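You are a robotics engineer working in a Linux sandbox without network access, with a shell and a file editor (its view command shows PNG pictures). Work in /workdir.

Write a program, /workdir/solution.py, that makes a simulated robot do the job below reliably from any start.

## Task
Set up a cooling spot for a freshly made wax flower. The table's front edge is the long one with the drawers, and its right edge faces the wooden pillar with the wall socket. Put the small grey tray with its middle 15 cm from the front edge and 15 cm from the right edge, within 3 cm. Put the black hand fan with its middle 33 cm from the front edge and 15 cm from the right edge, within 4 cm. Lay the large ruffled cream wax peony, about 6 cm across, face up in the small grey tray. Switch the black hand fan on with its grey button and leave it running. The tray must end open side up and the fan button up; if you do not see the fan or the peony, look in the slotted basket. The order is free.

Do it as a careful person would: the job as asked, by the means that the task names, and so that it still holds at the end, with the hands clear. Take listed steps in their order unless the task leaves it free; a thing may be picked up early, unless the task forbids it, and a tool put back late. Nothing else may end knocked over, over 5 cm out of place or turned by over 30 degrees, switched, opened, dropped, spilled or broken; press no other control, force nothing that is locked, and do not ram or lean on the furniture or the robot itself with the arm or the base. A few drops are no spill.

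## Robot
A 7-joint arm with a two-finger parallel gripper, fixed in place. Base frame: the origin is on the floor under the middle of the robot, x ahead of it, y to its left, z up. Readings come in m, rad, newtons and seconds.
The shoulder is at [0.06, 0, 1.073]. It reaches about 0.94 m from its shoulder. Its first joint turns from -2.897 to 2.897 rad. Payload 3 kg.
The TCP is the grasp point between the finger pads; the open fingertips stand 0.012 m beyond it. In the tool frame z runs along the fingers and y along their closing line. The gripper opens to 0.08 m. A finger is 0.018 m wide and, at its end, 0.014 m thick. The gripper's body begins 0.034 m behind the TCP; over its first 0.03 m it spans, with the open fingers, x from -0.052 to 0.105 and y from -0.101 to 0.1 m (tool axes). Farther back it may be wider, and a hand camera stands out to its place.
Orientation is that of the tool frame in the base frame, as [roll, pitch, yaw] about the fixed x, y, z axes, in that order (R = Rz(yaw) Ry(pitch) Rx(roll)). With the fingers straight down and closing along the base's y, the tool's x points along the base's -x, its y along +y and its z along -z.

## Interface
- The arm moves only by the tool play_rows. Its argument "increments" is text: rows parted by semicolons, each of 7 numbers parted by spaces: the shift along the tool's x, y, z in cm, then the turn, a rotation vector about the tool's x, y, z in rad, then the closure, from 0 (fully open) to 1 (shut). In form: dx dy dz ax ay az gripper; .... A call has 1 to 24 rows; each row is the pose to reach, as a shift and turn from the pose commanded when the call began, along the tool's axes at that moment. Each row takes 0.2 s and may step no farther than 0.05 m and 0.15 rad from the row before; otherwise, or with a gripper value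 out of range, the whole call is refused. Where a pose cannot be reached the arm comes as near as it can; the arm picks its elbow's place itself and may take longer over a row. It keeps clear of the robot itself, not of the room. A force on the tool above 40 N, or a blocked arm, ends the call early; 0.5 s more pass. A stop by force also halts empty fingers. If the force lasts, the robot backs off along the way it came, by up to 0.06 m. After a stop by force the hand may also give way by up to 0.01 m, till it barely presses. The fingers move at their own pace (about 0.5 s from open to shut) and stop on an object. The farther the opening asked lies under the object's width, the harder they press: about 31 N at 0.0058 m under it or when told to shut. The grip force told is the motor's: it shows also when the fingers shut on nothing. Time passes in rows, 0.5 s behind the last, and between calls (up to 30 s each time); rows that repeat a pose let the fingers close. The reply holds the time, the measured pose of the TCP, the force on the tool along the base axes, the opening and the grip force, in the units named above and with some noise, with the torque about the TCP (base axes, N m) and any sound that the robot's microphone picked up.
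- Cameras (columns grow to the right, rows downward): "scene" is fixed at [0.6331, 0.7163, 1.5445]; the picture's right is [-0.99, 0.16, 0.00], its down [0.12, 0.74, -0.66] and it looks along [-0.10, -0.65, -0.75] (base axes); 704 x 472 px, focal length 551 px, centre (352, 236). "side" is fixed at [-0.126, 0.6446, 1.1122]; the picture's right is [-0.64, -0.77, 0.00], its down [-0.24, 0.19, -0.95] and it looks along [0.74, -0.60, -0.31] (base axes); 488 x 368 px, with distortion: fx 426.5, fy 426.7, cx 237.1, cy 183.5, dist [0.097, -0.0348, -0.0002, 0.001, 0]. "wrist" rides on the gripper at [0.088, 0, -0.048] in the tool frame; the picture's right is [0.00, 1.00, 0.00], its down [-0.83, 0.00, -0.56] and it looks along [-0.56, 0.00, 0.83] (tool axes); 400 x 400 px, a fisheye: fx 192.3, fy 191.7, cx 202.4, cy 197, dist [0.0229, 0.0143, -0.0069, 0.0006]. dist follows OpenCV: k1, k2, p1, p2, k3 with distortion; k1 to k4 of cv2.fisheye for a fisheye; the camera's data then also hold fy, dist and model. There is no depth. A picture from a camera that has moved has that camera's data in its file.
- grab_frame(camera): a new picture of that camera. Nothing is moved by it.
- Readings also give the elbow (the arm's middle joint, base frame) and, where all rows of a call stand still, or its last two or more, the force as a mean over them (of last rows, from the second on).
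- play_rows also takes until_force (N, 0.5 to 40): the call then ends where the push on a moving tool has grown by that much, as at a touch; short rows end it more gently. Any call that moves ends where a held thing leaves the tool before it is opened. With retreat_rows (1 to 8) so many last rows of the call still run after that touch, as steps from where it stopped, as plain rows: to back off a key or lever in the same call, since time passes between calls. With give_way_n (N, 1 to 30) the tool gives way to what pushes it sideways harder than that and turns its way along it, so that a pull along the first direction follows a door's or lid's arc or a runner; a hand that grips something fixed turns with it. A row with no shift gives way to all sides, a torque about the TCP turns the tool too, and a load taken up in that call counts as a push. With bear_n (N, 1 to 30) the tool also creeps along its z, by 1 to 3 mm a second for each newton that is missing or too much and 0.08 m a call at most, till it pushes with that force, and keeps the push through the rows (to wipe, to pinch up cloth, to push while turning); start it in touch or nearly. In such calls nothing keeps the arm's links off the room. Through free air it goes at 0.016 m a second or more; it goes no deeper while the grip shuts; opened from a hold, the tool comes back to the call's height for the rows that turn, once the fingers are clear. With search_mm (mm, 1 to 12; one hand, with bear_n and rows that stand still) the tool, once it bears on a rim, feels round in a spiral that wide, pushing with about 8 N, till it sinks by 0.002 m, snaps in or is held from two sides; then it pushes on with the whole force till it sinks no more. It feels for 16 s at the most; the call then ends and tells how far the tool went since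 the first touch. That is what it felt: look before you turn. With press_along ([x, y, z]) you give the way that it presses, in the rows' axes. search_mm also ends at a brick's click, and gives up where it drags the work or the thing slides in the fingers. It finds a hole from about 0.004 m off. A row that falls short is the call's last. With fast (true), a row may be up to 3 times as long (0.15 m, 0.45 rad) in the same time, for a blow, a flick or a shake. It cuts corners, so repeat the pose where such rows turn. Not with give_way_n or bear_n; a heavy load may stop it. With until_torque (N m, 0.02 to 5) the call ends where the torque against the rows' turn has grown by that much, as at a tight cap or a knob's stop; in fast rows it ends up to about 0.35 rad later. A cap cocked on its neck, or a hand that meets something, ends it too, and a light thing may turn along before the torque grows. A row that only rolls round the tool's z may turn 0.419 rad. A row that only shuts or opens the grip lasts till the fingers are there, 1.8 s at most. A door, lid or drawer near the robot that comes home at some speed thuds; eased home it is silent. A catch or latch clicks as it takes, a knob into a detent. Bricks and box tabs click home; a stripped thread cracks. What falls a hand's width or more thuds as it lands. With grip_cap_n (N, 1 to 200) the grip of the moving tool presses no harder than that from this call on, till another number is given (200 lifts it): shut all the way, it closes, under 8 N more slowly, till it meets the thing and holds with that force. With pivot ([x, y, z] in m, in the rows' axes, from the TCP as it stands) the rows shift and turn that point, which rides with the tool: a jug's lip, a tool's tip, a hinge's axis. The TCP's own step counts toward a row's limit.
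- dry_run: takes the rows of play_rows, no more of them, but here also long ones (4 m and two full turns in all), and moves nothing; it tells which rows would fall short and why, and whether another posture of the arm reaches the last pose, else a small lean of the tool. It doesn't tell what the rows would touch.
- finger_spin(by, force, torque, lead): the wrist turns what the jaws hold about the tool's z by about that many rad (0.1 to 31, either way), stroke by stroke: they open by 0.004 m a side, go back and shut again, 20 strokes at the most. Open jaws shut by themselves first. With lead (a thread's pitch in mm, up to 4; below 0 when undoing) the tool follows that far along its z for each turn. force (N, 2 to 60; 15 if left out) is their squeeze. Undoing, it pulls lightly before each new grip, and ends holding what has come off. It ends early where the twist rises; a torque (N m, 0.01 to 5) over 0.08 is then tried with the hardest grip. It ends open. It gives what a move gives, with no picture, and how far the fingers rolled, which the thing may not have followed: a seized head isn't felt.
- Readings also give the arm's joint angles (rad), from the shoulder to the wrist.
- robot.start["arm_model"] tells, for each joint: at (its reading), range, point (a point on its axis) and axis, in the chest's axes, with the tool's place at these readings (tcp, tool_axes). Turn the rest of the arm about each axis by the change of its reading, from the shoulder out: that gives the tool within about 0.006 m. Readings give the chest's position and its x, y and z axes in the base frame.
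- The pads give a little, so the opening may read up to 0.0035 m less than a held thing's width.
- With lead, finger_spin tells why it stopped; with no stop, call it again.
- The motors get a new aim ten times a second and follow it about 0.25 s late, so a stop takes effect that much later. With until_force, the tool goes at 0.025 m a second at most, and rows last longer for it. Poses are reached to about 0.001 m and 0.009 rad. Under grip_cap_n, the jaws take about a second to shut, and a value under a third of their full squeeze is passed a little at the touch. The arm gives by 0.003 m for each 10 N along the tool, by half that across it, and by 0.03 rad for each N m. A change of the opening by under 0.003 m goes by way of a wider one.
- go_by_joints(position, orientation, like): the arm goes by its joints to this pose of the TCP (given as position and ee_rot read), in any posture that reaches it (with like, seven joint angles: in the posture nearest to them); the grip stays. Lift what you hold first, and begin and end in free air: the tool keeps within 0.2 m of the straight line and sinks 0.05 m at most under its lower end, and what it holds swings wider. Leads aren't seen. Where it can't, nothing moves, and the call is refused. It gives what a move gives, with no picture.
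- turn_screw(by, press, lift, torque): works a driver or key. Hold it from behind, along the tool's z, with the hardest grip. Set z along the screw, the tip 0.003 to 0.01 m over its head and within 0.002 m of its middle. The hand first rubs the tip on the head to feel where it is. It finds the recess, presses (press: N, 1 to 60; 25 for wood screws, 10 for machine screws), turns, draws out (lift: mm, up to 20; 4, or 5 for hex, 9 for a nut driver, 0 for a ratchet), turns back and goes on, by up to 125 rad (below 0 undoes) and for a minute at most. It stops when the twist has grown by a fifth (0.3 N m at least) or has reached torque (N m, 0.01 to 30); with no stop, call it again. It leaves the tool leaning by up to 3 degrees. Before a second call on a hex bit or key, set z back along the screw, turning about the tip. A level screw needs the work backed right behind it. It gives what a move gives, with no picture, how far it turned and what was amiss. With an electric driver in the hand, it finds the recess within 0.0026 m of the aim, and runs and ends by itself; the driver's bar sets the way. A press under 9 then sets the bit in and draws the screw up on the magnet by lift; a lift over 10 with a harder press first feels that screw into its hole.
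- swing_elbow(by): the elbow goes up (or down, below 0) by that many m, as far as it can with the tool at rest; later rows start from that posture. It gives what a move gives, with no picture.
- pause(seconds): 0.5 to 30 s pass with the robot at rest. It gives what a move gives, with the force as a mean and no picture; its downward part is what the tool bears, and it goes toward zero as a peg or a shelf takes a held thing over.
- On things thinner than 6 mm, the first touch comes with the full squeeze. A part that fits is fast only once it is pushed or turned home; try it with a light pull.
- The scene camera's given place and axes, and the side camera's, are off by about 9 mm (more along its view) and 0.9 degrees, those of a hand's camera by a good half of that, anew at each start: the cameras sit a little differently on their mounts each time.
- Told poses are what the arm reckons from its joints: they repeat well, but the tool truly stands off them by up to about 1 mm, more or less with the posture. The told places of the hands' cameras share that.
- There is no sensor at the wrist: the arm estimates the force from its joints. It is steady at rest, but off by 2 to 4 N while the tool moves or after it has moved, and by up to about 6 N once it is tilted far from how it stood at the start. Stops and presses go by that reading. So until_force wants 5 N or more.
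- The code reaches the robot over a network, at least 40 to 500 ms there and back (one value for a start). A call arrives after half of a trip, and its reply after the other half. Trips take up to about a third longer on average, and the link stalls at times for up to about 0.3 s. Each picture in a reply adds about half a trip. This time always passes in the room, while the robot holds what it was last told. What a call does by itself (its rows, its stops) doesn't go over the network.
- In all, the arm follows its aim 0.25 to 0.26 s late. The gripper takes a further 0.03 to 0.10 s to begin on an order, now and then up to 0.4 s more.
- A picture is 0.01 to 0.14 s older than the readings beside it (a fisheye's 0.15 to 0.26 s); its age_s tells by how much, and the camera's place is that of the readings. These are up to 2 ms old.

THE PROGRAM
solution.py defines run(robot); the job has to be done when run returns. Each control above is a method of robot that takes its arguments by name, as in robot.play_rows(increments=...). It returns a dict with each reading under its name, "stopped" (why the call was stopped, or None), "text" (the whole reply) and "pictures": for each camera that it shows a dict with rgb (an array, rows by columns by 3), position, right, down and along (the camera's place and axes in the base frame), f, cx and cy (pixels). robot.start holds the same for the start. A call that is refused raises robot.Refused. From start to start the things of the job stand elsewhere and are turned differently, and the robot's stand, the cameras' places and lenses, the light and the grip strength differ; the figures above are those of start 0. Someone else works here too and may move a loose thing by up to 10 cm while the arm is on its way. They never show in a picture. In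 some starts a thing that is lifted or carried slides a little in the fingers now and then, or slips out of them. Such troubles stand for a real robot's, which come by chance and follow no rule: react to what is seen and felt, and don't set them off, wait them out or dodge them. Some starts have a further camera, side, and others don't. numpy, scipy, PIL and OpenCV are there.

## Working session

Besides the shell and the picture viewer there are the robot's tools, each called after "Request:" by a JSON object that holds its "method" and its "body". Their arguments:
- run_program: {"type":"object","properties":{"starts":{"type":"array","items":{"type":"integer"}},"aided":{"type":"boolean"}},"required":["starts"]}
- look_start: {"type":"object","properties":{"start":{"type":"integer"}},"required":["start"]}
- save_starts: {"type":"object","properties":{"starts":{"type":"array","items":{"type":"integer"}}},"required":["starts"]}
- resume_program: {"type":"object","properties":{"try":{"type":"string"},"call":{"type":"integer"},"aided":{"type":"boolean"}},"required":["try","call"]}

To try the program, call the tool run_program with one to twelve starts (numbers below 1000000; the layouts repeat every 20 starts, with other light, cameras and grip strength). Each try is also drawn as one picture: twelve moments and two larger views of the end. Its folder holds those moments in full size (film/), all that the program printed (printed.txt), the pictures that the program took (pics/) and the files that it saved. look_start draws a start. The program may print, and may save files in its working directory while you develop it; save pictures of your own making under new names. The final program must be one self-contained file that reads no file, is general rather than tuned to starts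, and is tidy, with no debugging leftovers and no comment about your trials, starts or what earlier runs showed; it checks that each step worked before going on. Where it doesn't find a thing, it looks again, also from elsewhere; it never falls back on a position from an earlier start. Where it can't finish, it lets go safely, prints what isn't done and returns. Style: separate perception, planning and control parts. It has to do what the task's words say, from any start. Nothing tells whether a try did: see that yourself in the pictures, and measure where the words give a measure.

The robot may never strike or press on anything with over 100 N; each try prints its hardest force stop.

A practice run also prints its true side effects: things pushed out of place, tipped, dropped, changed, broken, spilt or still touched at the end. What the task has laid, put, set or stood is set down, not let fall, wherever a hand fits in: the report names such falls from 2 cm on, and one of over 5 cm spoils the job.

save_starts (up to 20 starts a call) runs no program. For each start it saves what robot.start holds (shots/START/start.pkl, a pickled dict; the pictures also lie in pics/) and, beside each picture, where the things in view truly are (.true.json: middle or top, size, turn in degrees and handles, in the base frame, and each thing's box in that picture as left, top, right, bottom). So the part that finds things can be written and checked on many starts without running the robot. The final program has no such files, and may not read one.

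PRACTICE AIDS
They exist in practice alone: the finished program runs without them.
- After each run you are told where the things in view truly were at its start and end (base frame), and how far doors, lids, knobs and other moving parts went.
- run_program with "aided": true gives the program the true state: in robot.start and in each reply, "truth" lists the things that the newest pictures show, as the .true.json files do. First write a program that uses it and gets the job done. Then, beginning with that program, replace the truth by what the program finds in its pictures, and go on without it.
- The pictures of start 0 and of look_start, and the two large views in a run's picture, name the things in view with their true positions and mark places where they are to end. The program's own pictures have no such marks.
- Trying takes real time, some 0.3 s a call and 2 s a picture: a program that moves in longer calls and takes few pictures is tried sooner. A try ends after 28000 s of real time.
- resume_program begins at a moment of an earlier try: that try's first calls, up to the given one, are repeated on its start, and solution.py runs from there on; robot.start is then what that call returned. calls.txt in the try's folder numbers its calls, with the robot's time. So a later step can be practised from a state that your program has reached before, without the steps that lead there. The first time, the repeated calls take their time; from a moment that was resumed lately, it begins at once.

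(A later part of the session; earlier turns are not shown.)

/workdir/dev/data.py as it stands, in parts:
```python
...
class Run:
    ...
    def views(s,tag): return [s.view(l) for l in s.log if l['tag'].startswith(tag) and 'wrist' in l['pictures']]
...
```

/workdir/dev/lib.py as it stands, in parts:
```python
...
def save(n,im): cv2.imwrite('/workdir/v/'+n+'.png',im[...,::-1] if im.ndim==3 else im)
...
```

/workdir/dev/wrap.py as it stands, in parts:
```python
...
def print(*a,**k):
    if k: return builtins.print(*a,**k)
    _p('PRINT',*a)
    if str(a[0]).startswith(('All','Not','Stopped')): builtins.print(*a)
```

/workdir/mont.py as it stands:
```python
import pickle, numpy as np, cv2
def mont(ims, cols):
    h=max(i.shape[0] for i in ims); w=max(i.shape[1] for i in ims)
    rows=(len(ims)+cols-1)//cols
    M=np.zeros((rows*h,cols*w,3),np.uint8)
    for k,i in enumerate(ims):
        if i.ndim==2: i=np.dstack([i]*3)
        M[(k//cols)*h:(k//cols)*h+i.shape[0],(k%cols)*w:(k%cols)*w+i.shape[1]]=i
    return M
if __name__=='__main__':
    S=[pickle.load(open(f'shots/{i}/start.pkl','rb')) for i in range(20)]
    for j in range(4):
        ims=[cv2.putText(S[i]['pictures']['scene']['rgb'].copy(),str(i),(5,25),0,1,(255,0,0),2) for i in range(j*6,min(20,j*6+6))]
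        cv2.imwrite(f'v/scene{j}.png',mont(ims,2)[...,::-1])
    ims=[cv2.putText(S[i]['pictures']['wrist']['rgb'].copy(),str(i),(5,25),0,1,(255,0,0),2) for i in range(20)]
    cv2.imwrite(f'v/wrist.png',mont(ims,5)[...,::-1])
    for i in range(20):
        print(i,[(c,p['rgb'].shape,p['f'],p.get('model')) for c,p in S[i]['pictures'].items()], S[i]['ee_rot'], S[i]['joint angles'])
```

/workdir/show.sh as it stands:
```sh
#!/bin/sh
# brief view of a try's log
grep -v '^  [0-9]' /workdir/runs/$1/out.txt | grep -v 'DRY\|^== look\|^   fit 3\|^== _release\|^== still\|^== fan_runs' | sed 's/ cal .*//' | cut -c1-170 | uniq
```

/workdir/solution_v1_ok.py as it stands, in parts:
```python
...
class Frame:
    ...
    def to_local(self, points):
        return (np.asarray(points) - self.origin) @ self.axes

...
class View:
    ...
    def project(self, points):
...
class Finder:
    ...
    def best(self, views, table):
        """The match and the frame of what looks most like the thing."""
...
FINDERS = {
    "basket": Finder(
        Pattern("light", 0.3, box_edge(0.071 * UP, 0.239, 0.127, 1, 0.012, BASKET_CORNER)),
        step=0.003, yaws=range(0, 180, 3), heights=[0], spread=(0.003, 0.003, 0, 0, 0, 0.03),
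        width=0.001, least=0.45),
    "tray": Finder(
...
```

Request:
{"method": "run_program", "body": {"starts": [1000,1002], "aided": true}}

```text
start 1000: the program ran to its end; ended at 547 s after 364 calls; force stops 0; side effects: none; picture: runs/018_start1000/film.png
truly, at the start (base frame, m): small weighing tray middle [0.515, 0.376, 0.766], turned -109.0 degrees; white desk top top [0.49, 0.25, 0.76], turned -90.0 degrees; black hand fan middle [0.801, 0.242, 0.831], turned -103.0 degrees; large wax peony middle [0.799, 0.129, 0.826], turned -70.0 degrees; small weighing tray top [0.515, 0.376, 0.763], turned -109.0 degrees; small five-petal silicone mould middle [0.76, 0.142, 0.798], turned -90.0 degrees; stick box middle [0.76, 0.173, 0.775], turned -90.0 degrees; wick tab box middle [0.812, 0.129, 0.788], turned -90.0 degrees; slotted basket middle [0.781, 0.212, 0.795], turned -90.0 degrees; blue hand fan middle [0.761, 0.246, 0.792], turned -87.0 degrees
truly, at the end (base frame, m): small weighing tray middle [0.43, 0.21, 0.766], turned -110.0 degrees; white desk top top [0.49, 0.25, 0.76], turned -90.0 degrees; black hand fan middle [0.611, 0.208, 0.783], turned -90.0 degrees; large wax peony middle [0.429, 0.21, 0.778], turned -10.0 degrees; small weighing tray top [0.43, 0.21, 0.763], turned -110.0 degrees; black hand fan rotor middle [0.612, 0.258, 0.796], turned to 4103226.3 degrees (shut 0.0, open 360.0); small five-petal silicone mould middle [0.76, 0.142, 0.798], turned -90.0 degrees; blue hand fan button middle [0.762, 0.237, 0.808], slid to -0.0 (shut 0.0, open 0.002); stick box middle [0.76, 0.173, 0.775], turned -90.0 degrees; blue hand fan middle [0.761, 0.246, 0.792], turned -87.0 degrees; blue hand fan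 rotor middle [0.759, 0.285, 0.803], turned to -0.0 degrees (shut 0.0, open 360.0); slotted basket middle [0.781, 0.212, 0.795], turned -90.0 degrees; wick tab box middle [0.811, 0.134, 0.788], turned -91.0 degrees; seven-petal silicone mould middle [0.634, 0.398, 0.771], turned -75.0 degrees; wick box middle [0.812, 0.241, 0.786], turned -90.0 degrees; scale power button middle [0.556, 0.455, 0.784], slid to -0.0 (shut 0.0, open 0.002)
truly, parts that move: tare button slides from 0 (shut) to 2 (open) mm: -0 at the start, -0 to -0 on the way, -0 at the end; scale power button slides from 0 (shut) to 2 (open) mm: -0 at the start, -0 to -0 on the way, -0 at the end; blue hand fan rotor turns from 0 (shut) to 360 (open) degrees: 0 at the start, 0 to 0 on the way, -0 at the end; black hand fan rotor turns from 0 (shut) to 360 (open) degrees: 0 at the start, 0 to 4.10323e+06 on the way, 4.10323e+06 at the end; drawer lock turns from 0 (shut) to 90 (open) degrees: -0 at the start, -0 to -0 on the way, -0 at the end; blue hand fan button slides from 0 (shut) to 2 (open) mm: -0 at the start, -0 to -0 on the way, -0 at the end; black hand fan button slides from 0 (shut) to 2 (open) mm: -0 at the start, -0 to 1.2 on the way, -0 at the end; lockable drawer slides from 0 (shut) to 330 (open) mm: 0 at the start, 0 to 0 on the way, 0 at the end
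All done.

start 1002: the program ran to its end; ended at 2025 s after 1475 calls; force stops 0; side effects: wax peony tipped; picture: runs/018_start1002/film.png
truly, at the start (base frame, m): small weighing tray middle [0.491, 0.48, 0.766], turned -109.0 degrees; white desk top top [0.49, 0.35, 0.76], turned -90.0 degrees; black hand fan middle [0.801, 0.342, 0.831], turned -103.0 degrees; large wax peony middle [0.799, 0.229, 0.826], turned -70.0 degrees; small weighing tray top [0.491, 0.48, 0.763], turned -109.0 degrees; black hand fan button middle [0.802, 0.347, 0.829], slid to -0.0 (shut 0.0, open 0.002); tare button middle [0.45, 0.554, 0.783], slid to -0.0 (shut 0.0, open 0.002)
truly, at the end (base frame, m): small weighing tray middle [0.432, 0.306, 0.766], turned -110.0 degrees; white desk top top [0.49, 0.35, 0.76], turned -90.0 degrees; black hand fan middle [0.612, 0.306, 0.783], turned -110.0 degrees; large wax peony middle [0.753, 0.242, 0.825], turned -93.0 degrees; small weighing tray top [0.432, 0.306, 0.763], turned -110.0 degrees; black hand fan button middle [0.613, 0.311, 0.781], slid to -0.0 (shut 0.0, open 0.002); small five-petal silicone mould middle [0.76, 0.242, 0.798], turned -90.0 degrees; blue hand fan button middle [0.762, 0.337, 0.808], slid to -0.0 (shut 0.0, open 0.002); stick box middle [0.76, 0.273, 0.775], turned -90.0 degrees; blue hand fan middle [0.761, 0.346, 0.792], turned -87.0 degrees; blue hand fan rotor middle [0.759, 0.385, 0.803], turned to -0.0 degrees (shut 0.0, open 360.0); slotted basket middle [0.781, 0.312, 0.795], turned -90.0 degrees; wick tab box middle [0.813, 0.234, 0.788], turned -91.0 degrees; seven-petal silicone mould middle [0.634, 0.498, 0.771], turned -75.0 degrees; wick box middle [0.812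, 0.342, 0.786], turned -90.0 degrees; scale power button middle [0.556, 0.555, 0.784], slid to -0.0 (shut 0.0, open 0.002)
truly, parts that move: black hand fan button slides from 0 (shut) to 2 (open) mm: -0 at the start, -0 to 1 on the way, -0 at the end; tare button slides from 0 (shut) to 2 (open) mm: -0 at the start, -0 to -0 on the way, -0 at the end; scale power button slides from 0 (shut) to 2 (open) mm: -0 at the start, -0 to -0 on the way, -0 at the end; blue hand fan button slides from 0 (shut) to 2 (open) mm: -0 at the start, -0 to -0 on the way, -0 at the end; blue hand fan rotor turns from 0 (shut) to 360 (open) degrees: 0 at the start, 0 to 0 on the way, -0 at the end; black hand fan rotor turns from 0 (shut) to 360 (open) degrees: 0 at the start, 0 to 2.67553e+07 on the way, 2.67553e+07 at the end; lockable drawer slides from 0 (shut) to 330 (open) mm: 0 at the start, 0 to 0 on the way, 0 at the end
Not done: the peony in the tray
```

```bash
cd /workdir; ./show.sh 018_start1000 | head -50; echo; ./show.sh 018_start1002 | head -70
```

```text
== _find_table
== survey
LOC basket [0.5   0.155 0.   ] yaw 90 tilt 0 err  
TABLE [0.28  0.058 0.76 ] -0.21303011878100203
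LOC tray [0.234 0.318 0.   ] yaw 161 tilt 0 err [ 0.4 -0.8  0. ] 0
== _pick tray
   fit 1 0.55 moved 0.7
== _set_down
   SETDOWN [0.453 0.2   0.776 2.789 0.    0.   ] tilt 0
TRUTH tray [0.515, 0.376, 0.766] -> [0.429, 0.209, 0.766] -111.0 0
LOC tray [0.149 0.151 0.   ] yaw 160 tilt 0 err [ 0.5 -0.3  0. ] 0
LOC fan [0.52  0.185 0.048] yaw 77 tilt 1 err [-0.1 -0.8 -0.3] 0
== _pick fan
   fit 1 0.43 moved 0.7
== _set_down
   SETDOWN [ 0.628  0.254  0.801 -0.178  0.     0.42 ] tilt 0
TRUTH fan [0.801, 0.242, 0.831] -> [0.61, 0.208, 0.783] -110.0 0
LOC fan [0.33  0.151 0.   ] yaw 70 tilt 1 err [ 0.1 -0.   0.2] 0
LOC peony [0.519 0.072 0.05 ] yaw 0 tilt 0 err [ 0.3 -0.1 -0.9] 0
== _pick peony
   fit 1 0.33 moved 2.7
== _set_down
   SETDOWN [0.43  0.209 0.777 1.218 0.    0.209] tilt 0
TRUTH peony [0.799, 0.129, 0.826] -> [0.43, 0.208, 0.796] -11.0 1
   fit 1 0.59 moved 1.2
TRUTH peony [0.43, 0.208, 0.796] -> [0.429, 0.21, 0.778] -10.0 0
LOC peony [0.148 0.152 0.003] yaw 55 tilt 0 err [-1.  -0.3 -1. ] 0
LOC fan [ 0.33  0.15 -0.  ] yaw 70 tilt 0 err [ 0.2 -0.5 -0.1] 0
TRUTH fan [0.61, 0.208, 0.783] -> [0.516, 0.187, 0.783] -112.0 0
FLICKER 0.0003029172251745461
== _press_button
   fit 1 0.04 moved 36.3
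PRINT start_fan: the fan is no longer seen where it was
== let_go
LOC fan [ 0.235  0.129 -0.   ] yaw 68 tilt 1 err [-0.4 -0.6 -0.1] 0
FLICKER 0.0027090768769258014
== _press_button
   fit 1 0.54 moved 0.3
LOC fan [ 0.236  0.129 -0.   ] yaw 68 tilt 1 err [ 0.  -0.6 -0.2] 0
FLICKER 0.0806611256240049
LOC tray [0.15  0.151 0.   ] yaw 160 tilt 0 err [ 0.1 -0.7  0. ] 0
LOC fan [ 0.236  0.129 -0.   ] yaw 68 tilt 1 err [-0.1 -0.6 -0. ] 0
== _pick fan
   fit 1 0.41 moved 1.4
== _set_down
   SETDOWN [ 0.611  0.257  0.798  3.138  0.    -0.012] tilt 0
TRUTH fan [0.516, 0.187, 0.783] -> [0.611, 0.208, 0.783] -90.0 0
LOC fan [ 0.33   0.149 -0.   ] yaw 90 tilt 1 err [-0.3 -1.4 -0.3] 0
LOC peony [0.148 0.151 0.003] yaw 55 tilt 0 err [-0.9 -0.7 -0.5] 0
LOC fan [ 0.33   0.149 -0.   ] yaw 90 tilt 1 err [-0.3 -1.5 -0. ] 0

== _find_table
== survey
LOC basket [0.499 0.154 0.   ] yaw 90 tilt 0 err  
TABLE [0.28  0.156 0.76 ] -0.01862759127898492
LOC tray [0.21  0.323 0.   ] yaw 161 tilt 0 err [-0.8 -1.3  0. ] 0
== _pick tray
   fit 1 0.58 moved 0.8
== _set_down
   SETDOWN [0.42  0.277 0.776 2.792 0.    0.   ] tilt 0
TRUTH tray [0.491, 0.48, 0.766] -> [0.432, 0.306, 0.766] -110.0 0
LOC tray [0.151 0.149 0.   ] yaw 160 tilt 0 err [-1.  -0.8  0. ] 0
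LOC fan [0.52  0.184 0.048] yaw 77 tilt 0 err [-1.  -2.  -0.4] 0
== _pick fan
   fit 1 0.44 moved 0.4
== _set_down
   SETDOWN [ 0.627  0.353  0.801 -0.175  0.     0.49 ] tilt 0
TRUTH fan [0.801, 0.342, 0.831] -> [0.611, 0.306, 0.783] -110.0 0
LOC fan [ 0.33   0.149 -0.   ] yaw 70 tilt 1 err [-0.9 -1.4 -0.4] 0
LOC peony [0.519 0.073 0.05 ] yaw 0 tilt 0 err [-0.2 -0.7 -1.3] 0
== _pick peony
   fit 1 0.33 moved 1.9
== _set_down
   SETDOWN [0.431 0.305 0.777 1.221 0.    0.209] tilt 0
PRINT place_peony: stopped in row 9: the held thing left the tool; the commanded pose is now the measured one
== let_go
TRUTH peony [0.799, 0.229, 0.826] -> [0.753, 0.242, 0.825] -93.0 86
PRINT place_peony: no clear way to look there
== let_go
PRINT place_peony: no clear way to look there
== let_go
PRINT place_peony: no clear way to look there
== let_go
PRINT place_peony: no clear way to look there
== let_go
PRINT place_peony: no clear way to look there
== let_go
LOC fan [ 0.33   0.149 -0.   ] yaw 70 tilt 1 err [-1.2 -1.5 -0.3] 0
FLICKER 0.0021473733410589347
== _press_button
   fit 1 0.54 moved 0.2
LOC fan [ 0.33   0.149 -0.   ] yaw 70 tilt 1 err [-1.8 -1.1 -0.2] 0
FLICKER 0.06600017697633083
LOC tray [0.151 0.149 0.   ] yaw 160 tilt 0 err [-1.  -0.8  0. ] 0
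LOC fan [ 0.33   0.149 -0.   ] yaw 70 tilt 1 err [-1.9 -1.4 -0.4] 0
PRINT place_peony: no clear way to look there
== let_go
PRINT place_peony: no clear way to look there
== let_go
PRINT place_peony: no clear way to look there
== let_go
PRINT place_peony: no clear way to look there
== let_go
PRINT place_peony: no clear way to look there
== let_go
PRINT place_peony: no clear way to look there
== let_go
LOC fan [ 0.33   0.149 -0.   ] yaw 70 tilt 1 err [-1.8 -1.4 -0.4] 0
FLICKER 0.0712467393946272
LOC tray [0.151 0.15  0.   ] yaw 160 tilt 0 err [-0.9 -0.7  0. ] 0
LOC fan [ 0.33   0.149 -0.   ] yaw 70 tilt 1 err [-1.9 -1.3 -0.4] 0
PRINT place_peony: no clear way to look there
== let_go
PRINT place_peony: no clear way to look there
== let_go
PRINT place_peony: no clear way to look there
== let_go
PRINT place_peony: no clear way to look there
== let_go
PRINT place_peony: no clear way to look there
== let_go
```

```bash
cd /workdir && cat dev/data.py; grep -n "" runs/018_start1002/out.txt | sed -n '/row 9: the held/,+75p' | cut -c1-190 | head -90
```

```text
import glob,os,pickle,time
from lib import start,truth,table_frame,save,mont
import numpy as np
exec(''.join(open(f).read() for f in sorted(glob.glob('/workdir/src/p[012]*.py'))))
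np.set_printoptions(precision=1,suppress=True,linewidth=200)
def toolof(r): return Frame(r['position'],Rotation.from_euler('xyz',r['ee_rot']).as_matrix())
OFFS={'tray':90,'fan':180,'peony':0,'basket':0}
def tframe(n,t): return Frame.level([*t['centre'][:2],t['foot_top_z'][0]],np.radians(t['yaw']+OFFS[n]))
def wview(p,r): return View(p,np.split(toolof(r).to_base(finger_points(r['finger_gap'])),2))
class Run:
    def __init__(s,d,cal=True):
        if not d.startswith('/'): d='/workdir/runs/'+d
        s.d=d; s.name=d.split('/')[-1]; L=pickle.load(open(d+'/log.pkl','rb')); s.start=L['start']; s.log=L['log']
        s.n=int(d.split('start')[-1]); s.table=Frame(*table_frame(truth(s.n%20))); s.err=np.zeros(6)
        if 'err' in s.log[-1]: s.err=s.log[-1]['err']
        elif cal:
            f=f'/workdir/dev/cal/{s.n}.npy'
            if not os.path.exists(f): c=Calibration(); c.learn(s.views('')[:24]); np.save(f,c.error)
            s.err=np.load(f)
    def view(s,l):
        v=wview(l['pictures']['wrist'],l['reading']); v.frame=v.told.moved(s.err); v.l=l; v.T=l.get('T'); v.tag=l['tag']; v.truth=l.get('truth'); v.tool=toolof(l['reading']); return v
    def views(s,tag): return [s.view(l) for l in s.log if l['tag'].startswith(tag) and 'wrist' in l['pictures']]
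    def looks(s,n):
        return [(Frame(*l['found']),[s.view(x) for x in s.log[i-2:i+1]]) for i,l in enumerate(s.log) if 'found' in l and l['tag']=='look '+n]
RUNS=sorted(glob.glob('/workdir/runs/00[78]_*'))
def ortho(v,F,z,hx,hy,res=0.00025,x0=0,img=None):
    X,Y=np.meshgrid(np.arange(-hx,hx,res)+x0,np.arange(hy,-hy,-res))
    uv=v.project(F.to_base(np.dstack([X,Y,np.full_like(X,z)]))).astype(np.float32)
    return cv2.remap(v.rgb if img is None else img,uv,None,cv2.INTER_CUBIC)
def drawfan(v,f,s=2,half=110,col=(255,0,0)):
    im=cv2.resize(v.rgb,None,fx=s,fy=s,interpolation=cv2.INTER_CUBIC)
    P=FanFinder.OUTLINE; a,b=P._probes_from(f.to_local(v.frame.origin),1e-5); on=abs(a-b).sum(1)>0
    for pts,c in ((a[on],col),(ring_points(HEAD_TOP,HUB_RADIUS,12),(0,255,0))):
        for p in ((v.project(f.to_base(pts))+.5)*s-.5).round().astype(int): cv2.circle(im,tuple(p.tolist()),1,c,-1)
    c=np.clip(v.project(f.origin),half,400-half).astype(int)*s; h=half*s
    return im[c[1]-h:c[1]+h,c[0]-h:c[0]+h]
def logs_of(v,sg=0.7):
    logs = np.log(cv2.GaussianBlur(v.rgb.astype(np.float32), (0, 0), sg) + 8)
    shown = logs[(v.valid > 0) & (v.rgb.max(2) < 250)]; light = shown.mean(1)
    return logs - np.median(shown[light >= np.percentile(light, 70)], 0)
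def startviews(i):
    s=start(i); return [View(s['pictures']['scene']),wview(s['pictures']['wrist'],s)]
SHOTS=sorted(int(os.path.basename(d)) for d in glob.glob('/workdir/shots/*'))
def world_at(r,name,k):
    """World as known at the k-th locate of name."""
    w=World(r.table); n=-1
    for l in r.log:
        if 'found' in l:
            w.things[l['tag'].split()[1]]=Frame(*l['found']); w.table=Frame(*l['table']); w.note_clutter(l['clutter'].astype(float))
            n+=l['tag']=='look '+name
            if n==k: break
    if 'peony' not in w.things: w.things['peony']=tframe('peony',l['T']['peony'])
    j=l['reading']['joint angles']
    return w,Planner(w,Reach(r.start),lambda p:True),hand_pose(toolof(l['reading']),j[0]+j[2]-j[4]-j[6])
130:  202.4 [0.431 0.305 0.795 1.221 0.    0.209] err [236.4 -56.5  55.6] [0.3, -0.1, -0.9] 0.0163 0.1 [0.613, 0.567, -0.218, 1.962, 0.133, 0.422, 0.168]  stopped in row 9: the held thing le
131:PRINT place_peony: stopped in row 9: the held thing left the tool; the commanded pose is now the measured one
132:== let_go
133:  203.6 [ 0.667  0.249  0.851  0.156 -0.004  0.213] err [ 0.4 -0.6  0.1] [0.5, -0.9, 0.8] 0.0 1.9 [0.613, 0.567, -0.218, 1.96, 0.133, 0.422, 0.166]  
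134:== _release
135:  205.3 [ 0.668  0.248  0.911  0.156 -0.004  0.213] err [ 0.6 -0.1  0.1] [-0.1, -0.7, -0.7] 0.0 2.3 [0.634, 0.452, -0.246, 1.963, 0.094, 0.534, 0.188]  
136:  207.0 [ 0.668  0.248  0.911  0.156 -0.004  0.213] err [ 0.4 -0.   0.2] [-0.4, -0.7, -1.0] 0.0799 0.0 [0.632, 0.452, -0.246, 1.963, 0.094, 0.534, 0.188]  
137:  211.6 [ 0.52   0.236  0.96   1.57   0.    -0.25 ] err [0.1 0.4 0.1] [-0.6, -0.9, 1.0] 0.0799 0.0 [0.565, 0.12, -0.031, 2.203, -0.255, 0.965, -0.876]  
138:== look peony
139:  215.6 [ 0.668  0.352  0.866  1.57   0.    -0.5  ] err [-0.2  0.1  0.3] [-2.0, 0.2, 1.1] 0.0799 0.2 [0.679, 0.915, -0.077, 1.192, -0.347, 1.351, -0.819]  
140:TRUTH peony [0.799, 0.229, 0.826] -> [0.753, 0.242, 0.825] -93.0 86
141:  218.6 [ 0.608  0.321  0.872  1.57   0.    -0.25 ] err [ 0.2 -0.1  0.6] [-0.9, -0.1, 1.3] 0.0799 0.1 [0.581, 0.578, -0.003, 1.754, -0.257, 0.965, -0.827]  
142:  221.9 [0.668 0.286 0.902 1.57  0.    0.   ] err [ 0.6 -0.4  0.2] [-1.4, -0.8, -0.9] 0.0799 0.1 [0.37, 0.567, 0.079, 1.712, -0.052, 0.867, -1.103]  
143:   fit 3 0.01 moved 14.0
144:   fit 3 0.33 moved 2.8
145:   fit 3 0.33 moved 26.3
146:   fit 3 0.33 moved 3.1
147:   fit 3 0.33 moved 3.1
148:   fit 3 0.33 moved 2.9
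149:   fit 3 0.13 moved 0.7
150:  226.0 [ 0.727  0.339  0.915  2.094  0.    -0.5  ] err [ 0.2 -0.  -0.2] [-2.2, -0.9, 0.4] 0.0799 0.0 [0.604, 0.834, -0.042, 1.246, -0.515, 1.147, -1.278]  
151:  229.3 [ 0.667  0.289  0.905  2.094  0.    -0.5  ] err [-0.1 -0.  -0.1] [-1.0, -0.5, -0.6] 0.0799 0.1 [0.595, 0.59, -0.056, 1.691, -0.581, 0.963, -1.178]  
152:  232.7 [0.71  0.268 0.951 2.094 0.    0.   ] err [-0.   0.2  0.3] [-1.2, 0.0, 1.5] 0.0799 0.0 [0.274, 0.595, 0.147, 1.534, -0.103, 1.014, -1.648]  
153:   fit 3 0.24 moved 4.1
154:   fit 3 0.24 moved 6.6
155:   fit 3 0.24 moved 6.5
156:   fit 3 0.24 moved 6.5
157:   fit 3 0.10 moved 1.2
158:   fit 3 0.24 moved 8.5
159:   fit 3 0.24 moved 7.9
160:  236.7 [ 0.713  0.393  0.906  2.094  0.    -0.5  ] err [-0.9 -0.1 -0.4] [-1.1, -0.4, 0.8] 0.0799 0.1 [0.674, 0.93, -0.035, 1.098, -0.501, 1.229, -1.244]  
161:  239.8 [ 0.653  0.343  0.896  2.094  0.    -0.5  ] err [ 0.3  0.6 -0.1] [-0.6, -0.5, -0.4] 0.0799 0.0 [0.695, 0.661, -0.075, 1.592, -0.538, 1.021, -1.145]  
162:  243.3 [0.696 0.322 0.942 2.094 0.    0.   ] err [ 0.5 -0.2  0.4] [-0.3, -1.3, 0.0] 0.0799 0.2 [0.363, 0.637, 0.133, 1.485, -0.091, 1.019, -1.578]  
163:   fit 3 0.24 moved 1.8
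164:   fit 3 0.24 moved 2.2
165:   fit 3 0.24 moved 2.1
166:   fit 3 0.24 moved 2.6
167:   fit 3 0.24 moved 2.6
168:   fit 3 0.24 moved 10.3
169:   fit 3 0.24 moved 15.9
170:  248.3 [ 0.453  0.393  0.906  2.094  0.    -0.5  ] err [0.5 0.2 0.6] [-0.7, -0.8, 0.3] 0.0799 0.1 [0.812, 0.354, 0.099, 2.035, -0.578, 1.037, -0.812]  
171:  251.5 [ 0.393  0.343  0.896  2.094  0.    -0.5  ] err [ 0.1 -0.5  0.8] [-1.4, 0.4, 0.5] 0.0799 0.0 [0.815, 0.192, 0.119, 2.307, -0.597, 0.958, -0.733]  
172:  255.4 [0.48  0.334 0.942 1.57  0.    0.   ] err [-0.  -0.4  0.7] [-0.5, 0.0, 1.6] 0.0799 0.0 [0.6, 0.141, 0.07, 2.25, -0.012, 0.75, -0.89]  
173:   fit 3 0.00 moved 1.9
174:   fit 3 0.11 moved 2.3
175:   fit 3 0.12 moved 5.6
176:   fit 3 0.11 moved 2.0
177:   fit 3 0.16 moved 55.9
178:   fit 3 0.14 moved 18.3
179:   fit 3 0.12 moved 5.0
180:  261.2 [ 0.443  0.669  0.922  2.094  0.    -0.25 ] err [-1.2  0.3  0.4] [-1.1, 0.0, 0.2] 0.0799 0.2 [1.056, 1.093, 0.12, 0.717, -0.314, 1.482, -0.927]  
181:  264.4 [ 0.393  0.603  0.896  2.094  0.    -0.5  ] err [-0.3 -0.4  0.1] [-1.4, 0.6, 0.0] 0.0799 0.1 [1.126, 0.822, 0.068, 1.272, -0.445, 1.391, -0.759]  
182:  268.3 [0.48  0.594 0.942 1.57  0.    0.   ] err [-0.2 -0.2  0.1] [-1.1, -0.9, 0.8] 0.0799 0.1 [0.885, 0.688, 0.093, 1.396, -0.068, 1.059, -0.579]  
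183:   fit 3 0.34 moved 56.9
184:   fit 3 0.22 moved 23.9
185:   fit 3 0.16 moved 21.4
186:   fit 3 0.22 moved 38.0
187:   fit 3 0.13 moved 2.4
188:   fit 3 0.14 moved 37.5
189:   fit 3 0.22 moved 24.9
190:PRINT place_peony: no clear way to look there
191:== let_go
192:  274.1 [ 0.52   0.236  0.96   1.57   0.    -0.25 ] err [-0.4  0.1  0.4] [0.6, 0.3, 0.3] 0.0799 0.1 [0.59, 0.117, -0.058, 2.206, -0.253, 0.962, -0.878]  
193:== look peony
194:  278.1 [ 0.668  0.352  0.866  1.57   0.    -0.5  ] err [-0.4 -0.1 -0.1] [-1.6, -0.3, 1.2] 0.0799 0.2 [0.702, 0.925, -0.11, 1.178, -0.321, 1.361, -0.827]  
195:  281.1 [ 0.608  0.321  0.872  1.57   0.    -0.25 ] err [ 0.5 -0.1 -0.2] [-1.2, -0.9, 1.4] 0.0799 0.0 [0.611, 0.579, -0.038, 1.756, -0.234, 0.956, -0.841]  
196:  284.5 [0.668 0.286 0.902 1.57  0.    0.   ] err [ 0.5 -0.4  0.8] [-0.6, -0.1, 0.8] 0.0799 0.1 [0.4, 0.564, 0.045, 1.714, -0.028, 0.864, -1.117]  
197:   fit 3 0.01 moved 35.4
198:   fit 3 0.32 moved 1.7
199:   fit 3 0.32 moved 1.8
200:   fit 3 0.32 moved 4.4
201:   fit 3 0.32 moved 4.4
202:   fit 3 0.32 moved 21.8
203:   fit 3 0.32 moved 2.7
204:  288.7 [ 0.727  0.339  0.914  2.094  0.    -0.5  ] err [-0.1  0.5 -0.6] [-1.3, -0.5, 0.3] 0.0799 0.0 [0.63, 0.841, -0.075, 1.241, -0.494, 1.147, -1.285]  
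205:  291.9 [ 0.667  0.289  0.904  2.094  0.    -0.5  ] err [ 0.4 -0.1  0.1] [0.6, -0.5, 0.3] 0.0799 0.1 [0.654, 0.595, -0.126, 1.693, -0.534, 0.944, -1.211]  
```

```bash
cd /workdir/dev && cat lib.py | head -40; cat > t8.py <<'E'
from data import *
r=Run('018_start1002')
V=[v for v in r.views('look peony')][3:12]
ims=[]
for v in V:
    c=v.project(np.array([0.753,0.242,0.825])); c=np.clip(c,55,345).astype(int)
    ims.append(cv2.resize(v.rgb[c[1]-55:c[1]+55,c[0]-55:c[0]+55],None,fx=3,fy=3,interpolation=cv2.INTER_CUBIC))
save(np.vstack([np.hstack(ims[:3]),np.hstack(ims[3:6])]))
print(V[0].T['peony'])
E
python3 t8.py; ls ../runs/017_start1002/pics | wc -l; grep -n "play_rows\|grab" ../runs/017_start1002/calls.txt | sed -n 1,3p | cut -c1-200
```

```text
import sys; sys.path.insert(0,'/workdir')
import pickle, json, numpy as np, cv2
from mont import mont
from scipy.spatial.transform import Rotation as Rot
from scipy.optimize import least_squares
np.set_printoptions(precision=4,suppress=True,linewidth=160)
class Cam:
    def __init__(s,p):
        s.rgb=p['rgb']; s.p=np.array(p['position'],float)
        R=np.array([p['right'],p['down'],p['along']],float).T
        s.R=Rot.from_matrix(R).as_matrix()
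        s.f=np.array([p['f'],p.get('fy',p['f'])]); s.c=np.array([p['cx'],p['cy']]); s.model=p.get('model'); s.k=np.array(p.get('dist',[0]*5))
    def adj(s,d):
        import copy
        o=copy.copy(s); o.p=s.p+s.R@d[:3]; o.R=s.R@Rot.from_rotvec(d[3:6]).as_matrix(); return o
    def proj(s,P):
        q=(np.asarray(P)-s.p)@s.R
        if s.model=='fisheye':
            r=np.hypot(q[...,0],q[...,1])+1e-12; t=np.arctan2(r,q[...,2]); k=s.k
            d=t*(1+k[0]*t**2+k[1]*t**4+k[2]*t**6+k[3]*t**8)
            return q[...,:2]*(d/r)[...,None]*s.f+s.c
        x=q[...,:2]/q[...,2:]; r2=(x**2).sum(-1,keepdims=True)
        return x*(1+s.k[0]*r2+s.k[1]*r2**2)*s.f+s.c
    def ray(s,uv):
        x=(np.asarray(uv,float)-s.c)/s.f; d=np.linalg.norm(x,axis=-1,keepdims=True)+1e-12; k=s.k; t=d.copy()
        if s.model=='fisheye':
            for _ in range(10): t=d/(1+k[0]*t**2+k[1]*t**4+k[2]*t**6+k[3]*t**8)
        else:
            for _ in range(10): t=d/(1+k[0]*t**2+k[1]*t**4)
            t=np.arctan(t)
        return np.concatenate([x/d*np.sin(t),np.cos(t)],-1)@s.R.T
    def onz(s,uv,z):
        r=s.ray(uv); return s.p+r*((z-s.p[2])/r[...,2:])
    def ortho(s,z,x0,x1,y0,y1,res):
        X,Y=np.meshgrid(np.arange(x1,x0,-res),np.arange(y1,y0,-res),indexing='ij')
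        uv=s.proj(np.dstack([X,Y,np.full_like(X,z)])).astype(np.float32)
        return cv2.remap(s.rgb,uv[...,0],uv[...,1],cv2.INTER_CUBIC)
def start(i): return pickle.load(open(f'/workdir/shots/{i}/start.pkl','rb'))
def truth(i): return json.load(open(f'/workdir/shots/{i}/pics/000_scene.true.json'))['things']
def table_frame(th):
274
1:1 0.2 s grab_frame
2:2 3.5 s play_rows
3:3 3.7 s grab_frameTraceback (most recent call last):
  File "/workdir/dev/t8.py", line 8, in <module>
    save(np.vstack([np.hstack(ims[:3]),np.hstack(ims[3:6])]))
    ~~~~^^^^^^^^^^^^^^^^^^^^^^^^^^^^^^^^^^^^^^^^^^^^^^^^^^^^^
TypeError: save() missing 1 required positional argument: 'im'
```

View /workdir/v/a.png

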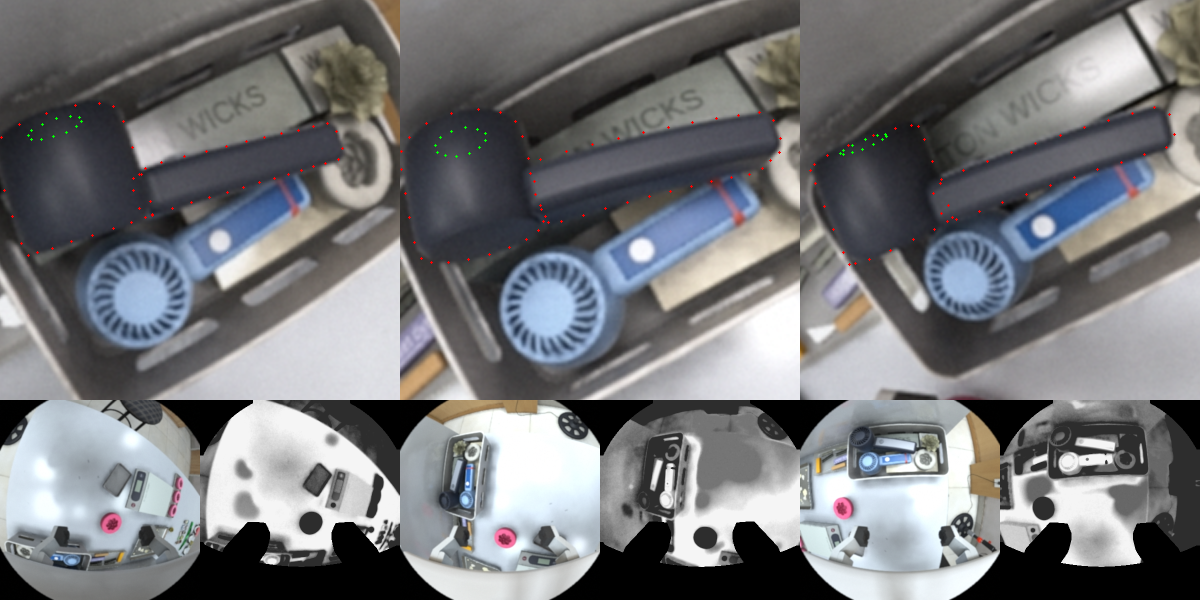

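```bash
cd /workdir/dev && tail -5 lib.py; sed -i "s/^save(np/save('a',np/" t8.py && python3 t8.py
```

```text
    R=Rot.from_euler('z',a).as_matrix(); return np.array(t['top'])-R@[0.21,0.19,0],R
def pose(r): return np.array(r['position']), Rot.from_euler('xyz', r['ee_rot']).as_matrix()
def save(n,im): cv2.imwrite('/workdir/v/'+n+'.png',im[...,::-1] if im.ndim==3 else im)
def tri(Ps,Ds):
    A=sum(np.eye(3)-np.outer(d,d) for d in Ds); b=sum((np.eye(3)-np.outer(d,d))@p for p,d in zip(Ps,Ds)); return np.linalg.solve(A,b)
{'name': 'large wax peony', 'centre': [0.753, 0.242, 0.825], 'size': [0.049, 0.049, 0.028], 'yaw': -93.0, 'tilt': 86, 'foot_top_z': [0.792, 0.857]}
```

View /workdir/v/a.png

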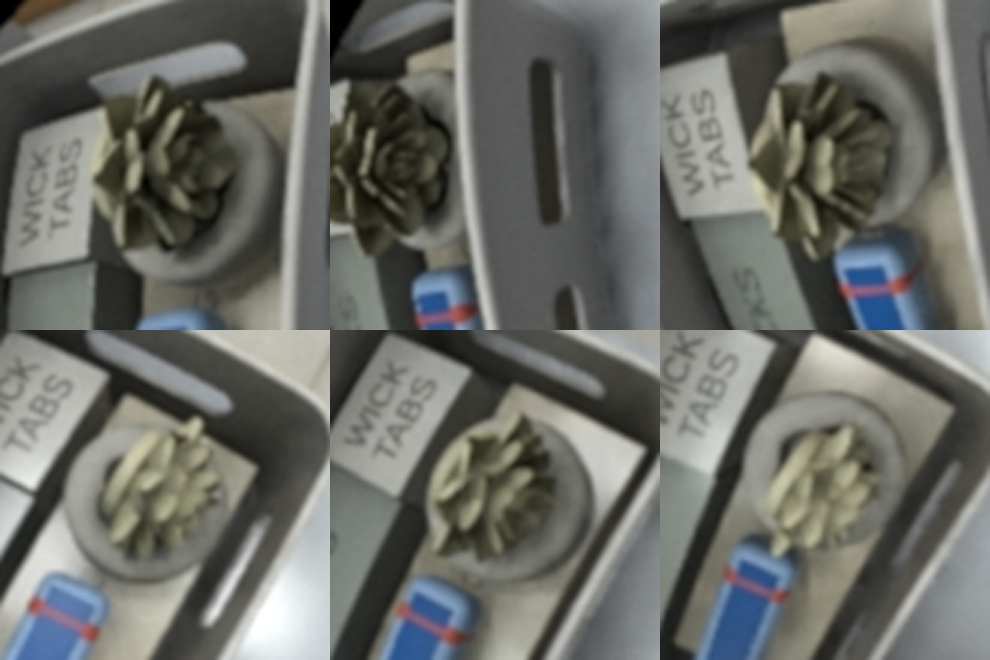

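```bash
cd /workdir/dev && cat > t8.py <<'E'
from data import *
r=Run('018_start1002')
V=[v for v in r.views('look peony')]
F=FINDERS['peony']
ims=[]
for k in (6,15):
    vs=V[k:k+3]
    m,f=F.best(vs,r.table); print(m,r.table.to_local(f.origin)*100)
    v=vs[2]; im=v.rgb.copy(); cv2.circle(im,tuple(v.project(f.origin).astype(int).tolist()),25,(255,0,0),1)
    t=np.nan_to_num(v.tones['cream'])/0.25*255; d=np.clip(np.nan_to_num(v.tones['detail'])/0.1,0,1)*255
    ims.append(np.hstack([im,np.dstack([t]*3).astype(np.uint8),np.dstack([d]*3).astype(np.uint8)]))
save('a',np.vstack(ims))
E
python3 t8.py
```

```text
0.2427502473195394 [47.8  8.1  4.3]
0.22435910651024352 [42.6 55.7 -1.8]
```

View /workdir/v/a.png

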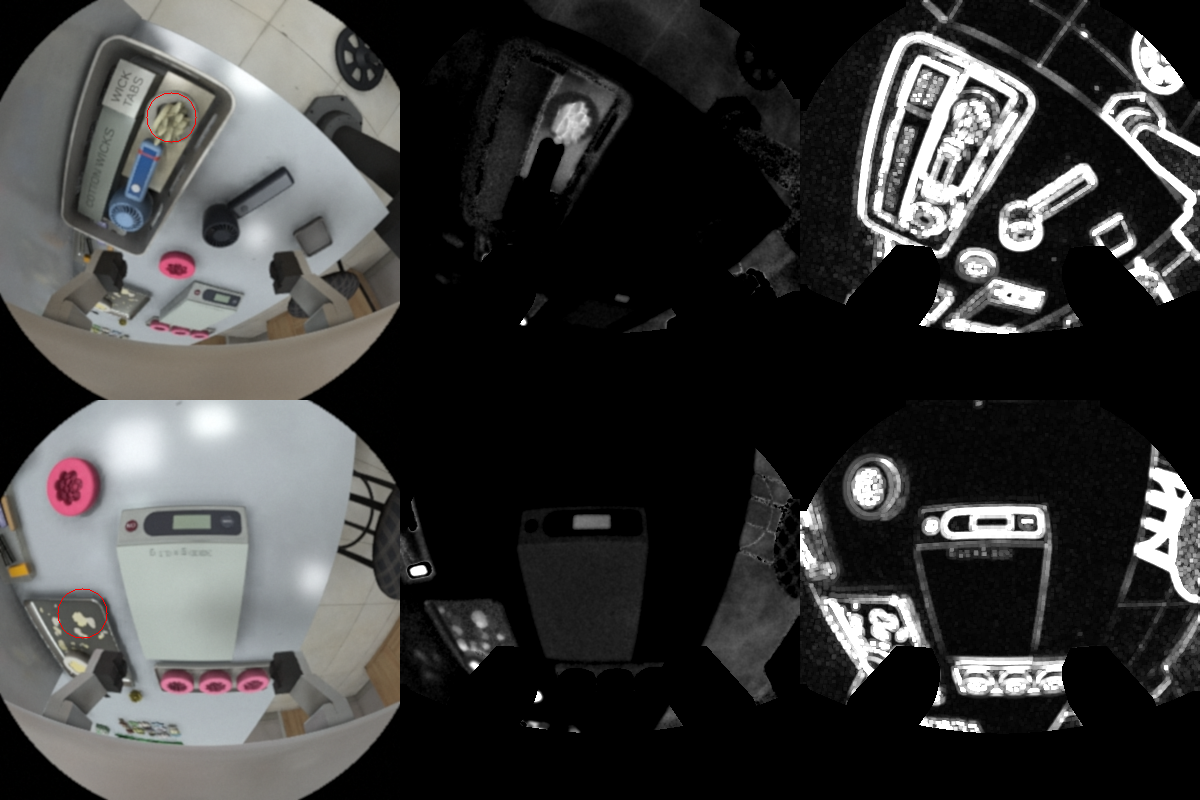

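```bash
cd /workdir/runs/017_start1002 && ls pics | head -4; python3 - <<'E'
import glob,json,numpy as np
for i,f in enumerate(sorted(glob.glob('pics/*.json'))):
    j=json.load(open(f)); print(f[5:8],np.round(np.array(j['position'])-[0.28,0.16,0.76],2).tolist(),end='; ')
E
grep -h "TRUTH peony" /workdir/runs/*/out.txt | awk '{print $NF}' | sort -n | uniq -c | tr '\n' ';'
```

```text
000_scene.json
000_scene.png
000_side.json
000_side.png
000 [-0.12, 0.72, 0.66]; 000 [0.55, -0.52, 0.39]; 000 [-0.02, 0.14, 0.4]; 001 [-0.02, 0.14, 0.4]; 003 [0.09, 0.13, 0.36]; 006 [0.12, 0.24, 0.26]; 008 [0.25, 0.17, 0.27]; 011 [0.22, 0.04, 0.24]; 013 [0.3, 0.15, 0.28]; 016 [0.33, 0.26, 0.26]; 018 [0.41, 0.14, 0.28]; 022 [0.5, 0.2, 0.23]; 026 [0.44, 0.15, 0.21]; 029 [0.5, 0.1, 0.23]; 033 [0.21, 0.37, 0.19]; 036 [0.15, 0.32, 0.18]; 040 [0.21, 0.27, 0.19]; 045 [0.31, 0.28, 0.13]; 058 [0.21, 0.37, 0.19]; 061 [0.15, 0.32, 0.18]; 065 [0.21, 0.27, 0.19]; 069 [0.14, 0.35, 0.19]; 072 [0.08, 0.3, 0.18]; 076 [0.14, 0.25, 0.19]; 081 [0.22, 0.27, 0.14]; 097 [0.15, 0.2, 0.19]; 100 [0.09, 0.15, 0.18]; 103 [0.15, 0.1, 0.19]; 108 [0.23, 0.12, 0.13]; 123 [0.15, 0.2, 0.19]; 127 [0.09, 0.15, 0.18]; 130 [0.15, 0.1, 0.19]; 134 [0.51, 0.23, 0.24]; 137 [0.45, 0.18, 0.23]; 140 [0.51, 0.13, 0.24]; 146 [0.43, 0.23, 0.16]; 161 [0.33, 0.19, 0.2]; 164 [0.27, 0.14, 0.19]; 167 [0.33, 0.09, 0.2]; 171 [0.48, 0.12, 0.24]; 174 [0.45, 0.07, 0.23]; 177 [0.51, 0.02, 0.24]; 183 [0.42, 0.07, 0.17]; 199 [0.38, 0.14, 0.19]; 202 [0.32, 0.09, 0.18]; 205 [0.38, 0.04, 0.19]; 208 [0.47, 0.13, 0.23]; 212 [0.41, 0.08, 0.22]; 215 [0.47, 0.03, 0.23]; 219 [0.53, 0.06, 0.22]; 231 [0.47, 0.13, 0.23]; 235 [0.41, 0.08, 0.22]; 238 [0.47, 0.03, 0.23]; 242 [0.4, 0.06, 0.19]; 254 [0.47, 0.13, 0.23]; 257 [0.41, 0.08, 0.22]; 261 [0.47, 0.03, 0.23];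 266 [0.4, 0.12, 0.18]; 277 [0.47, 0.13, 0.23]; 280 [0.41, 0.08, 0.22]; 283 [0.47, 0.03, 0.23]; 288 [0.53, 0.09, 0.21]; 300 [0.47, 0.13, 0.23]; 303 [0.41, 0.08, 0.22]; 306 [0.47, 0.03, 0.23]; 310 [0.38, 0.06, 0.14]; 321 [0.33, 0.19, 0.2]; 324 [0.27, 0.14, 0.19]; 327 [0.33, 0.09, 0.2]; 332 [0.35, 0.19, 0.14]; 334 [0.35, 0.19, 0.14]; 336 [0.35, 0.19, 0.14]; 338 [0.35, 0.19, 0.14]; 340 [0.35, 0.19, 0.14]; 342 [0.35, 0.19, 0.14]; 344 [0.35, 0.19, 0.14]; 346 [0.35, 0.19, 0.14]; 349 [0.3, 0.07, 0.16]; 358 [0.33, 0.19, 0.2]; 361 [0.27, 0.14, 0.19]; 364 [0.33, 0.09, 0.2]; 368 [0.35, 0.19, 0.14]; 370 [0.35, 0.19, 0.14]; 372 [0.35, 0.19, 0.14]; 374 [0.35, 0.19, 0.14]; 376 [0.35, 0.19, 0.14]; 378 [0.35, 0.19, 0.14]; 380 [0.35, 0.19, 0.14]; 382 [0.35, 0.19, 0.14]; 387 [0.15, 0.2, 0.19]; 390 [0.09, 0.15, 0.18]; 393 [0.15, 0.1, 0.19]; 396 [0.33, 0.19, 0.2]; 399 [0.27, 0.14, 0.19]; 402 [0.33, 0.09, 0.2]; 405 [0.47, 0.14, 0.23]; 408 [0.41, 0.09, 0.22]; 411 [0.47, 0.04, 0.23]; 416 [0.51, 0.05, 0.22]; 424 [0.13, 0.09, 0.12]; 432 [0.15, 0.2, 0.19]; 435 [0.09, 0.15, 0.18]; 438 [0.15, 0.1, 0.19]; 441 [0.33, 0.19, 0.2]; 444 [0.27, 0.14, 0.19]; 447 [0.33, 0.09, 0.2]; 451 [0.35, 0.19, 0.14]; 453 [0.35, 0.19, 0.14]; 455 [0.35, 0.19, 0.14]; 457 [0.35, 0.19, 0.14]; 459 [0.35, 0.19, 0.14]; 461 [0.35, 0.19, 0.14]; 464 [0.35, 0.19, 0.14]; 466 [0.35, 0.19, 0.14]; 470 [0.15, 0.2, 0.19]; 473 [0.09, 0.15, 0.18]; 476 [0.15, 0.1, 0.19]; 479 [0.33, 0.19, 0.2]; 482 [0.27, 0.14, 0.19]; 485 [0.33, 0.09, 0.2]; 488 [0.15, 0.2, 0.19]; 491 [0.09, 0.15, 0.18]; 495 [0.15, 0.1, 0.19]; 498 [0.33, 0.19, 0.2]; 501 [0.27, 0.14, 0.19]; 504 [0.33, 0.09, 0.2]; 508 [0.35, 0.19, 0.14]; 510 [0.35, 0.19, 0.14]; 512 [0.35, 0.19, 0.14]; 514 [0.35, 0.19, 0.14]; 516 [0.35, 0.19, 0.14]; 518 [0.35, 0.19, 0.14]; 520 [0.35, 0.19, 0.14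]; 522 [0.35, 0.19, 0.14]; 524 [0.24, 0.0, 0.27]; 525 [0.24, 0.0, 0.27]; 526 [0.24, 0.0, 0.27];      66 0;     13 1;      1 2;      1 5;      3 6;      2 7;      1 8;      2 10;      1 11;      1 12;      2 15;      1 24;      1 29;      1 38;      1 43;      2 45;      2 48;      1 52;      2 57;      1 58;      1 61;      1 62;      1 65;      1 72;      1 86;      1 124;     11 125;      1 137;      1 160;      8 166;      2 172;      1 173;
```

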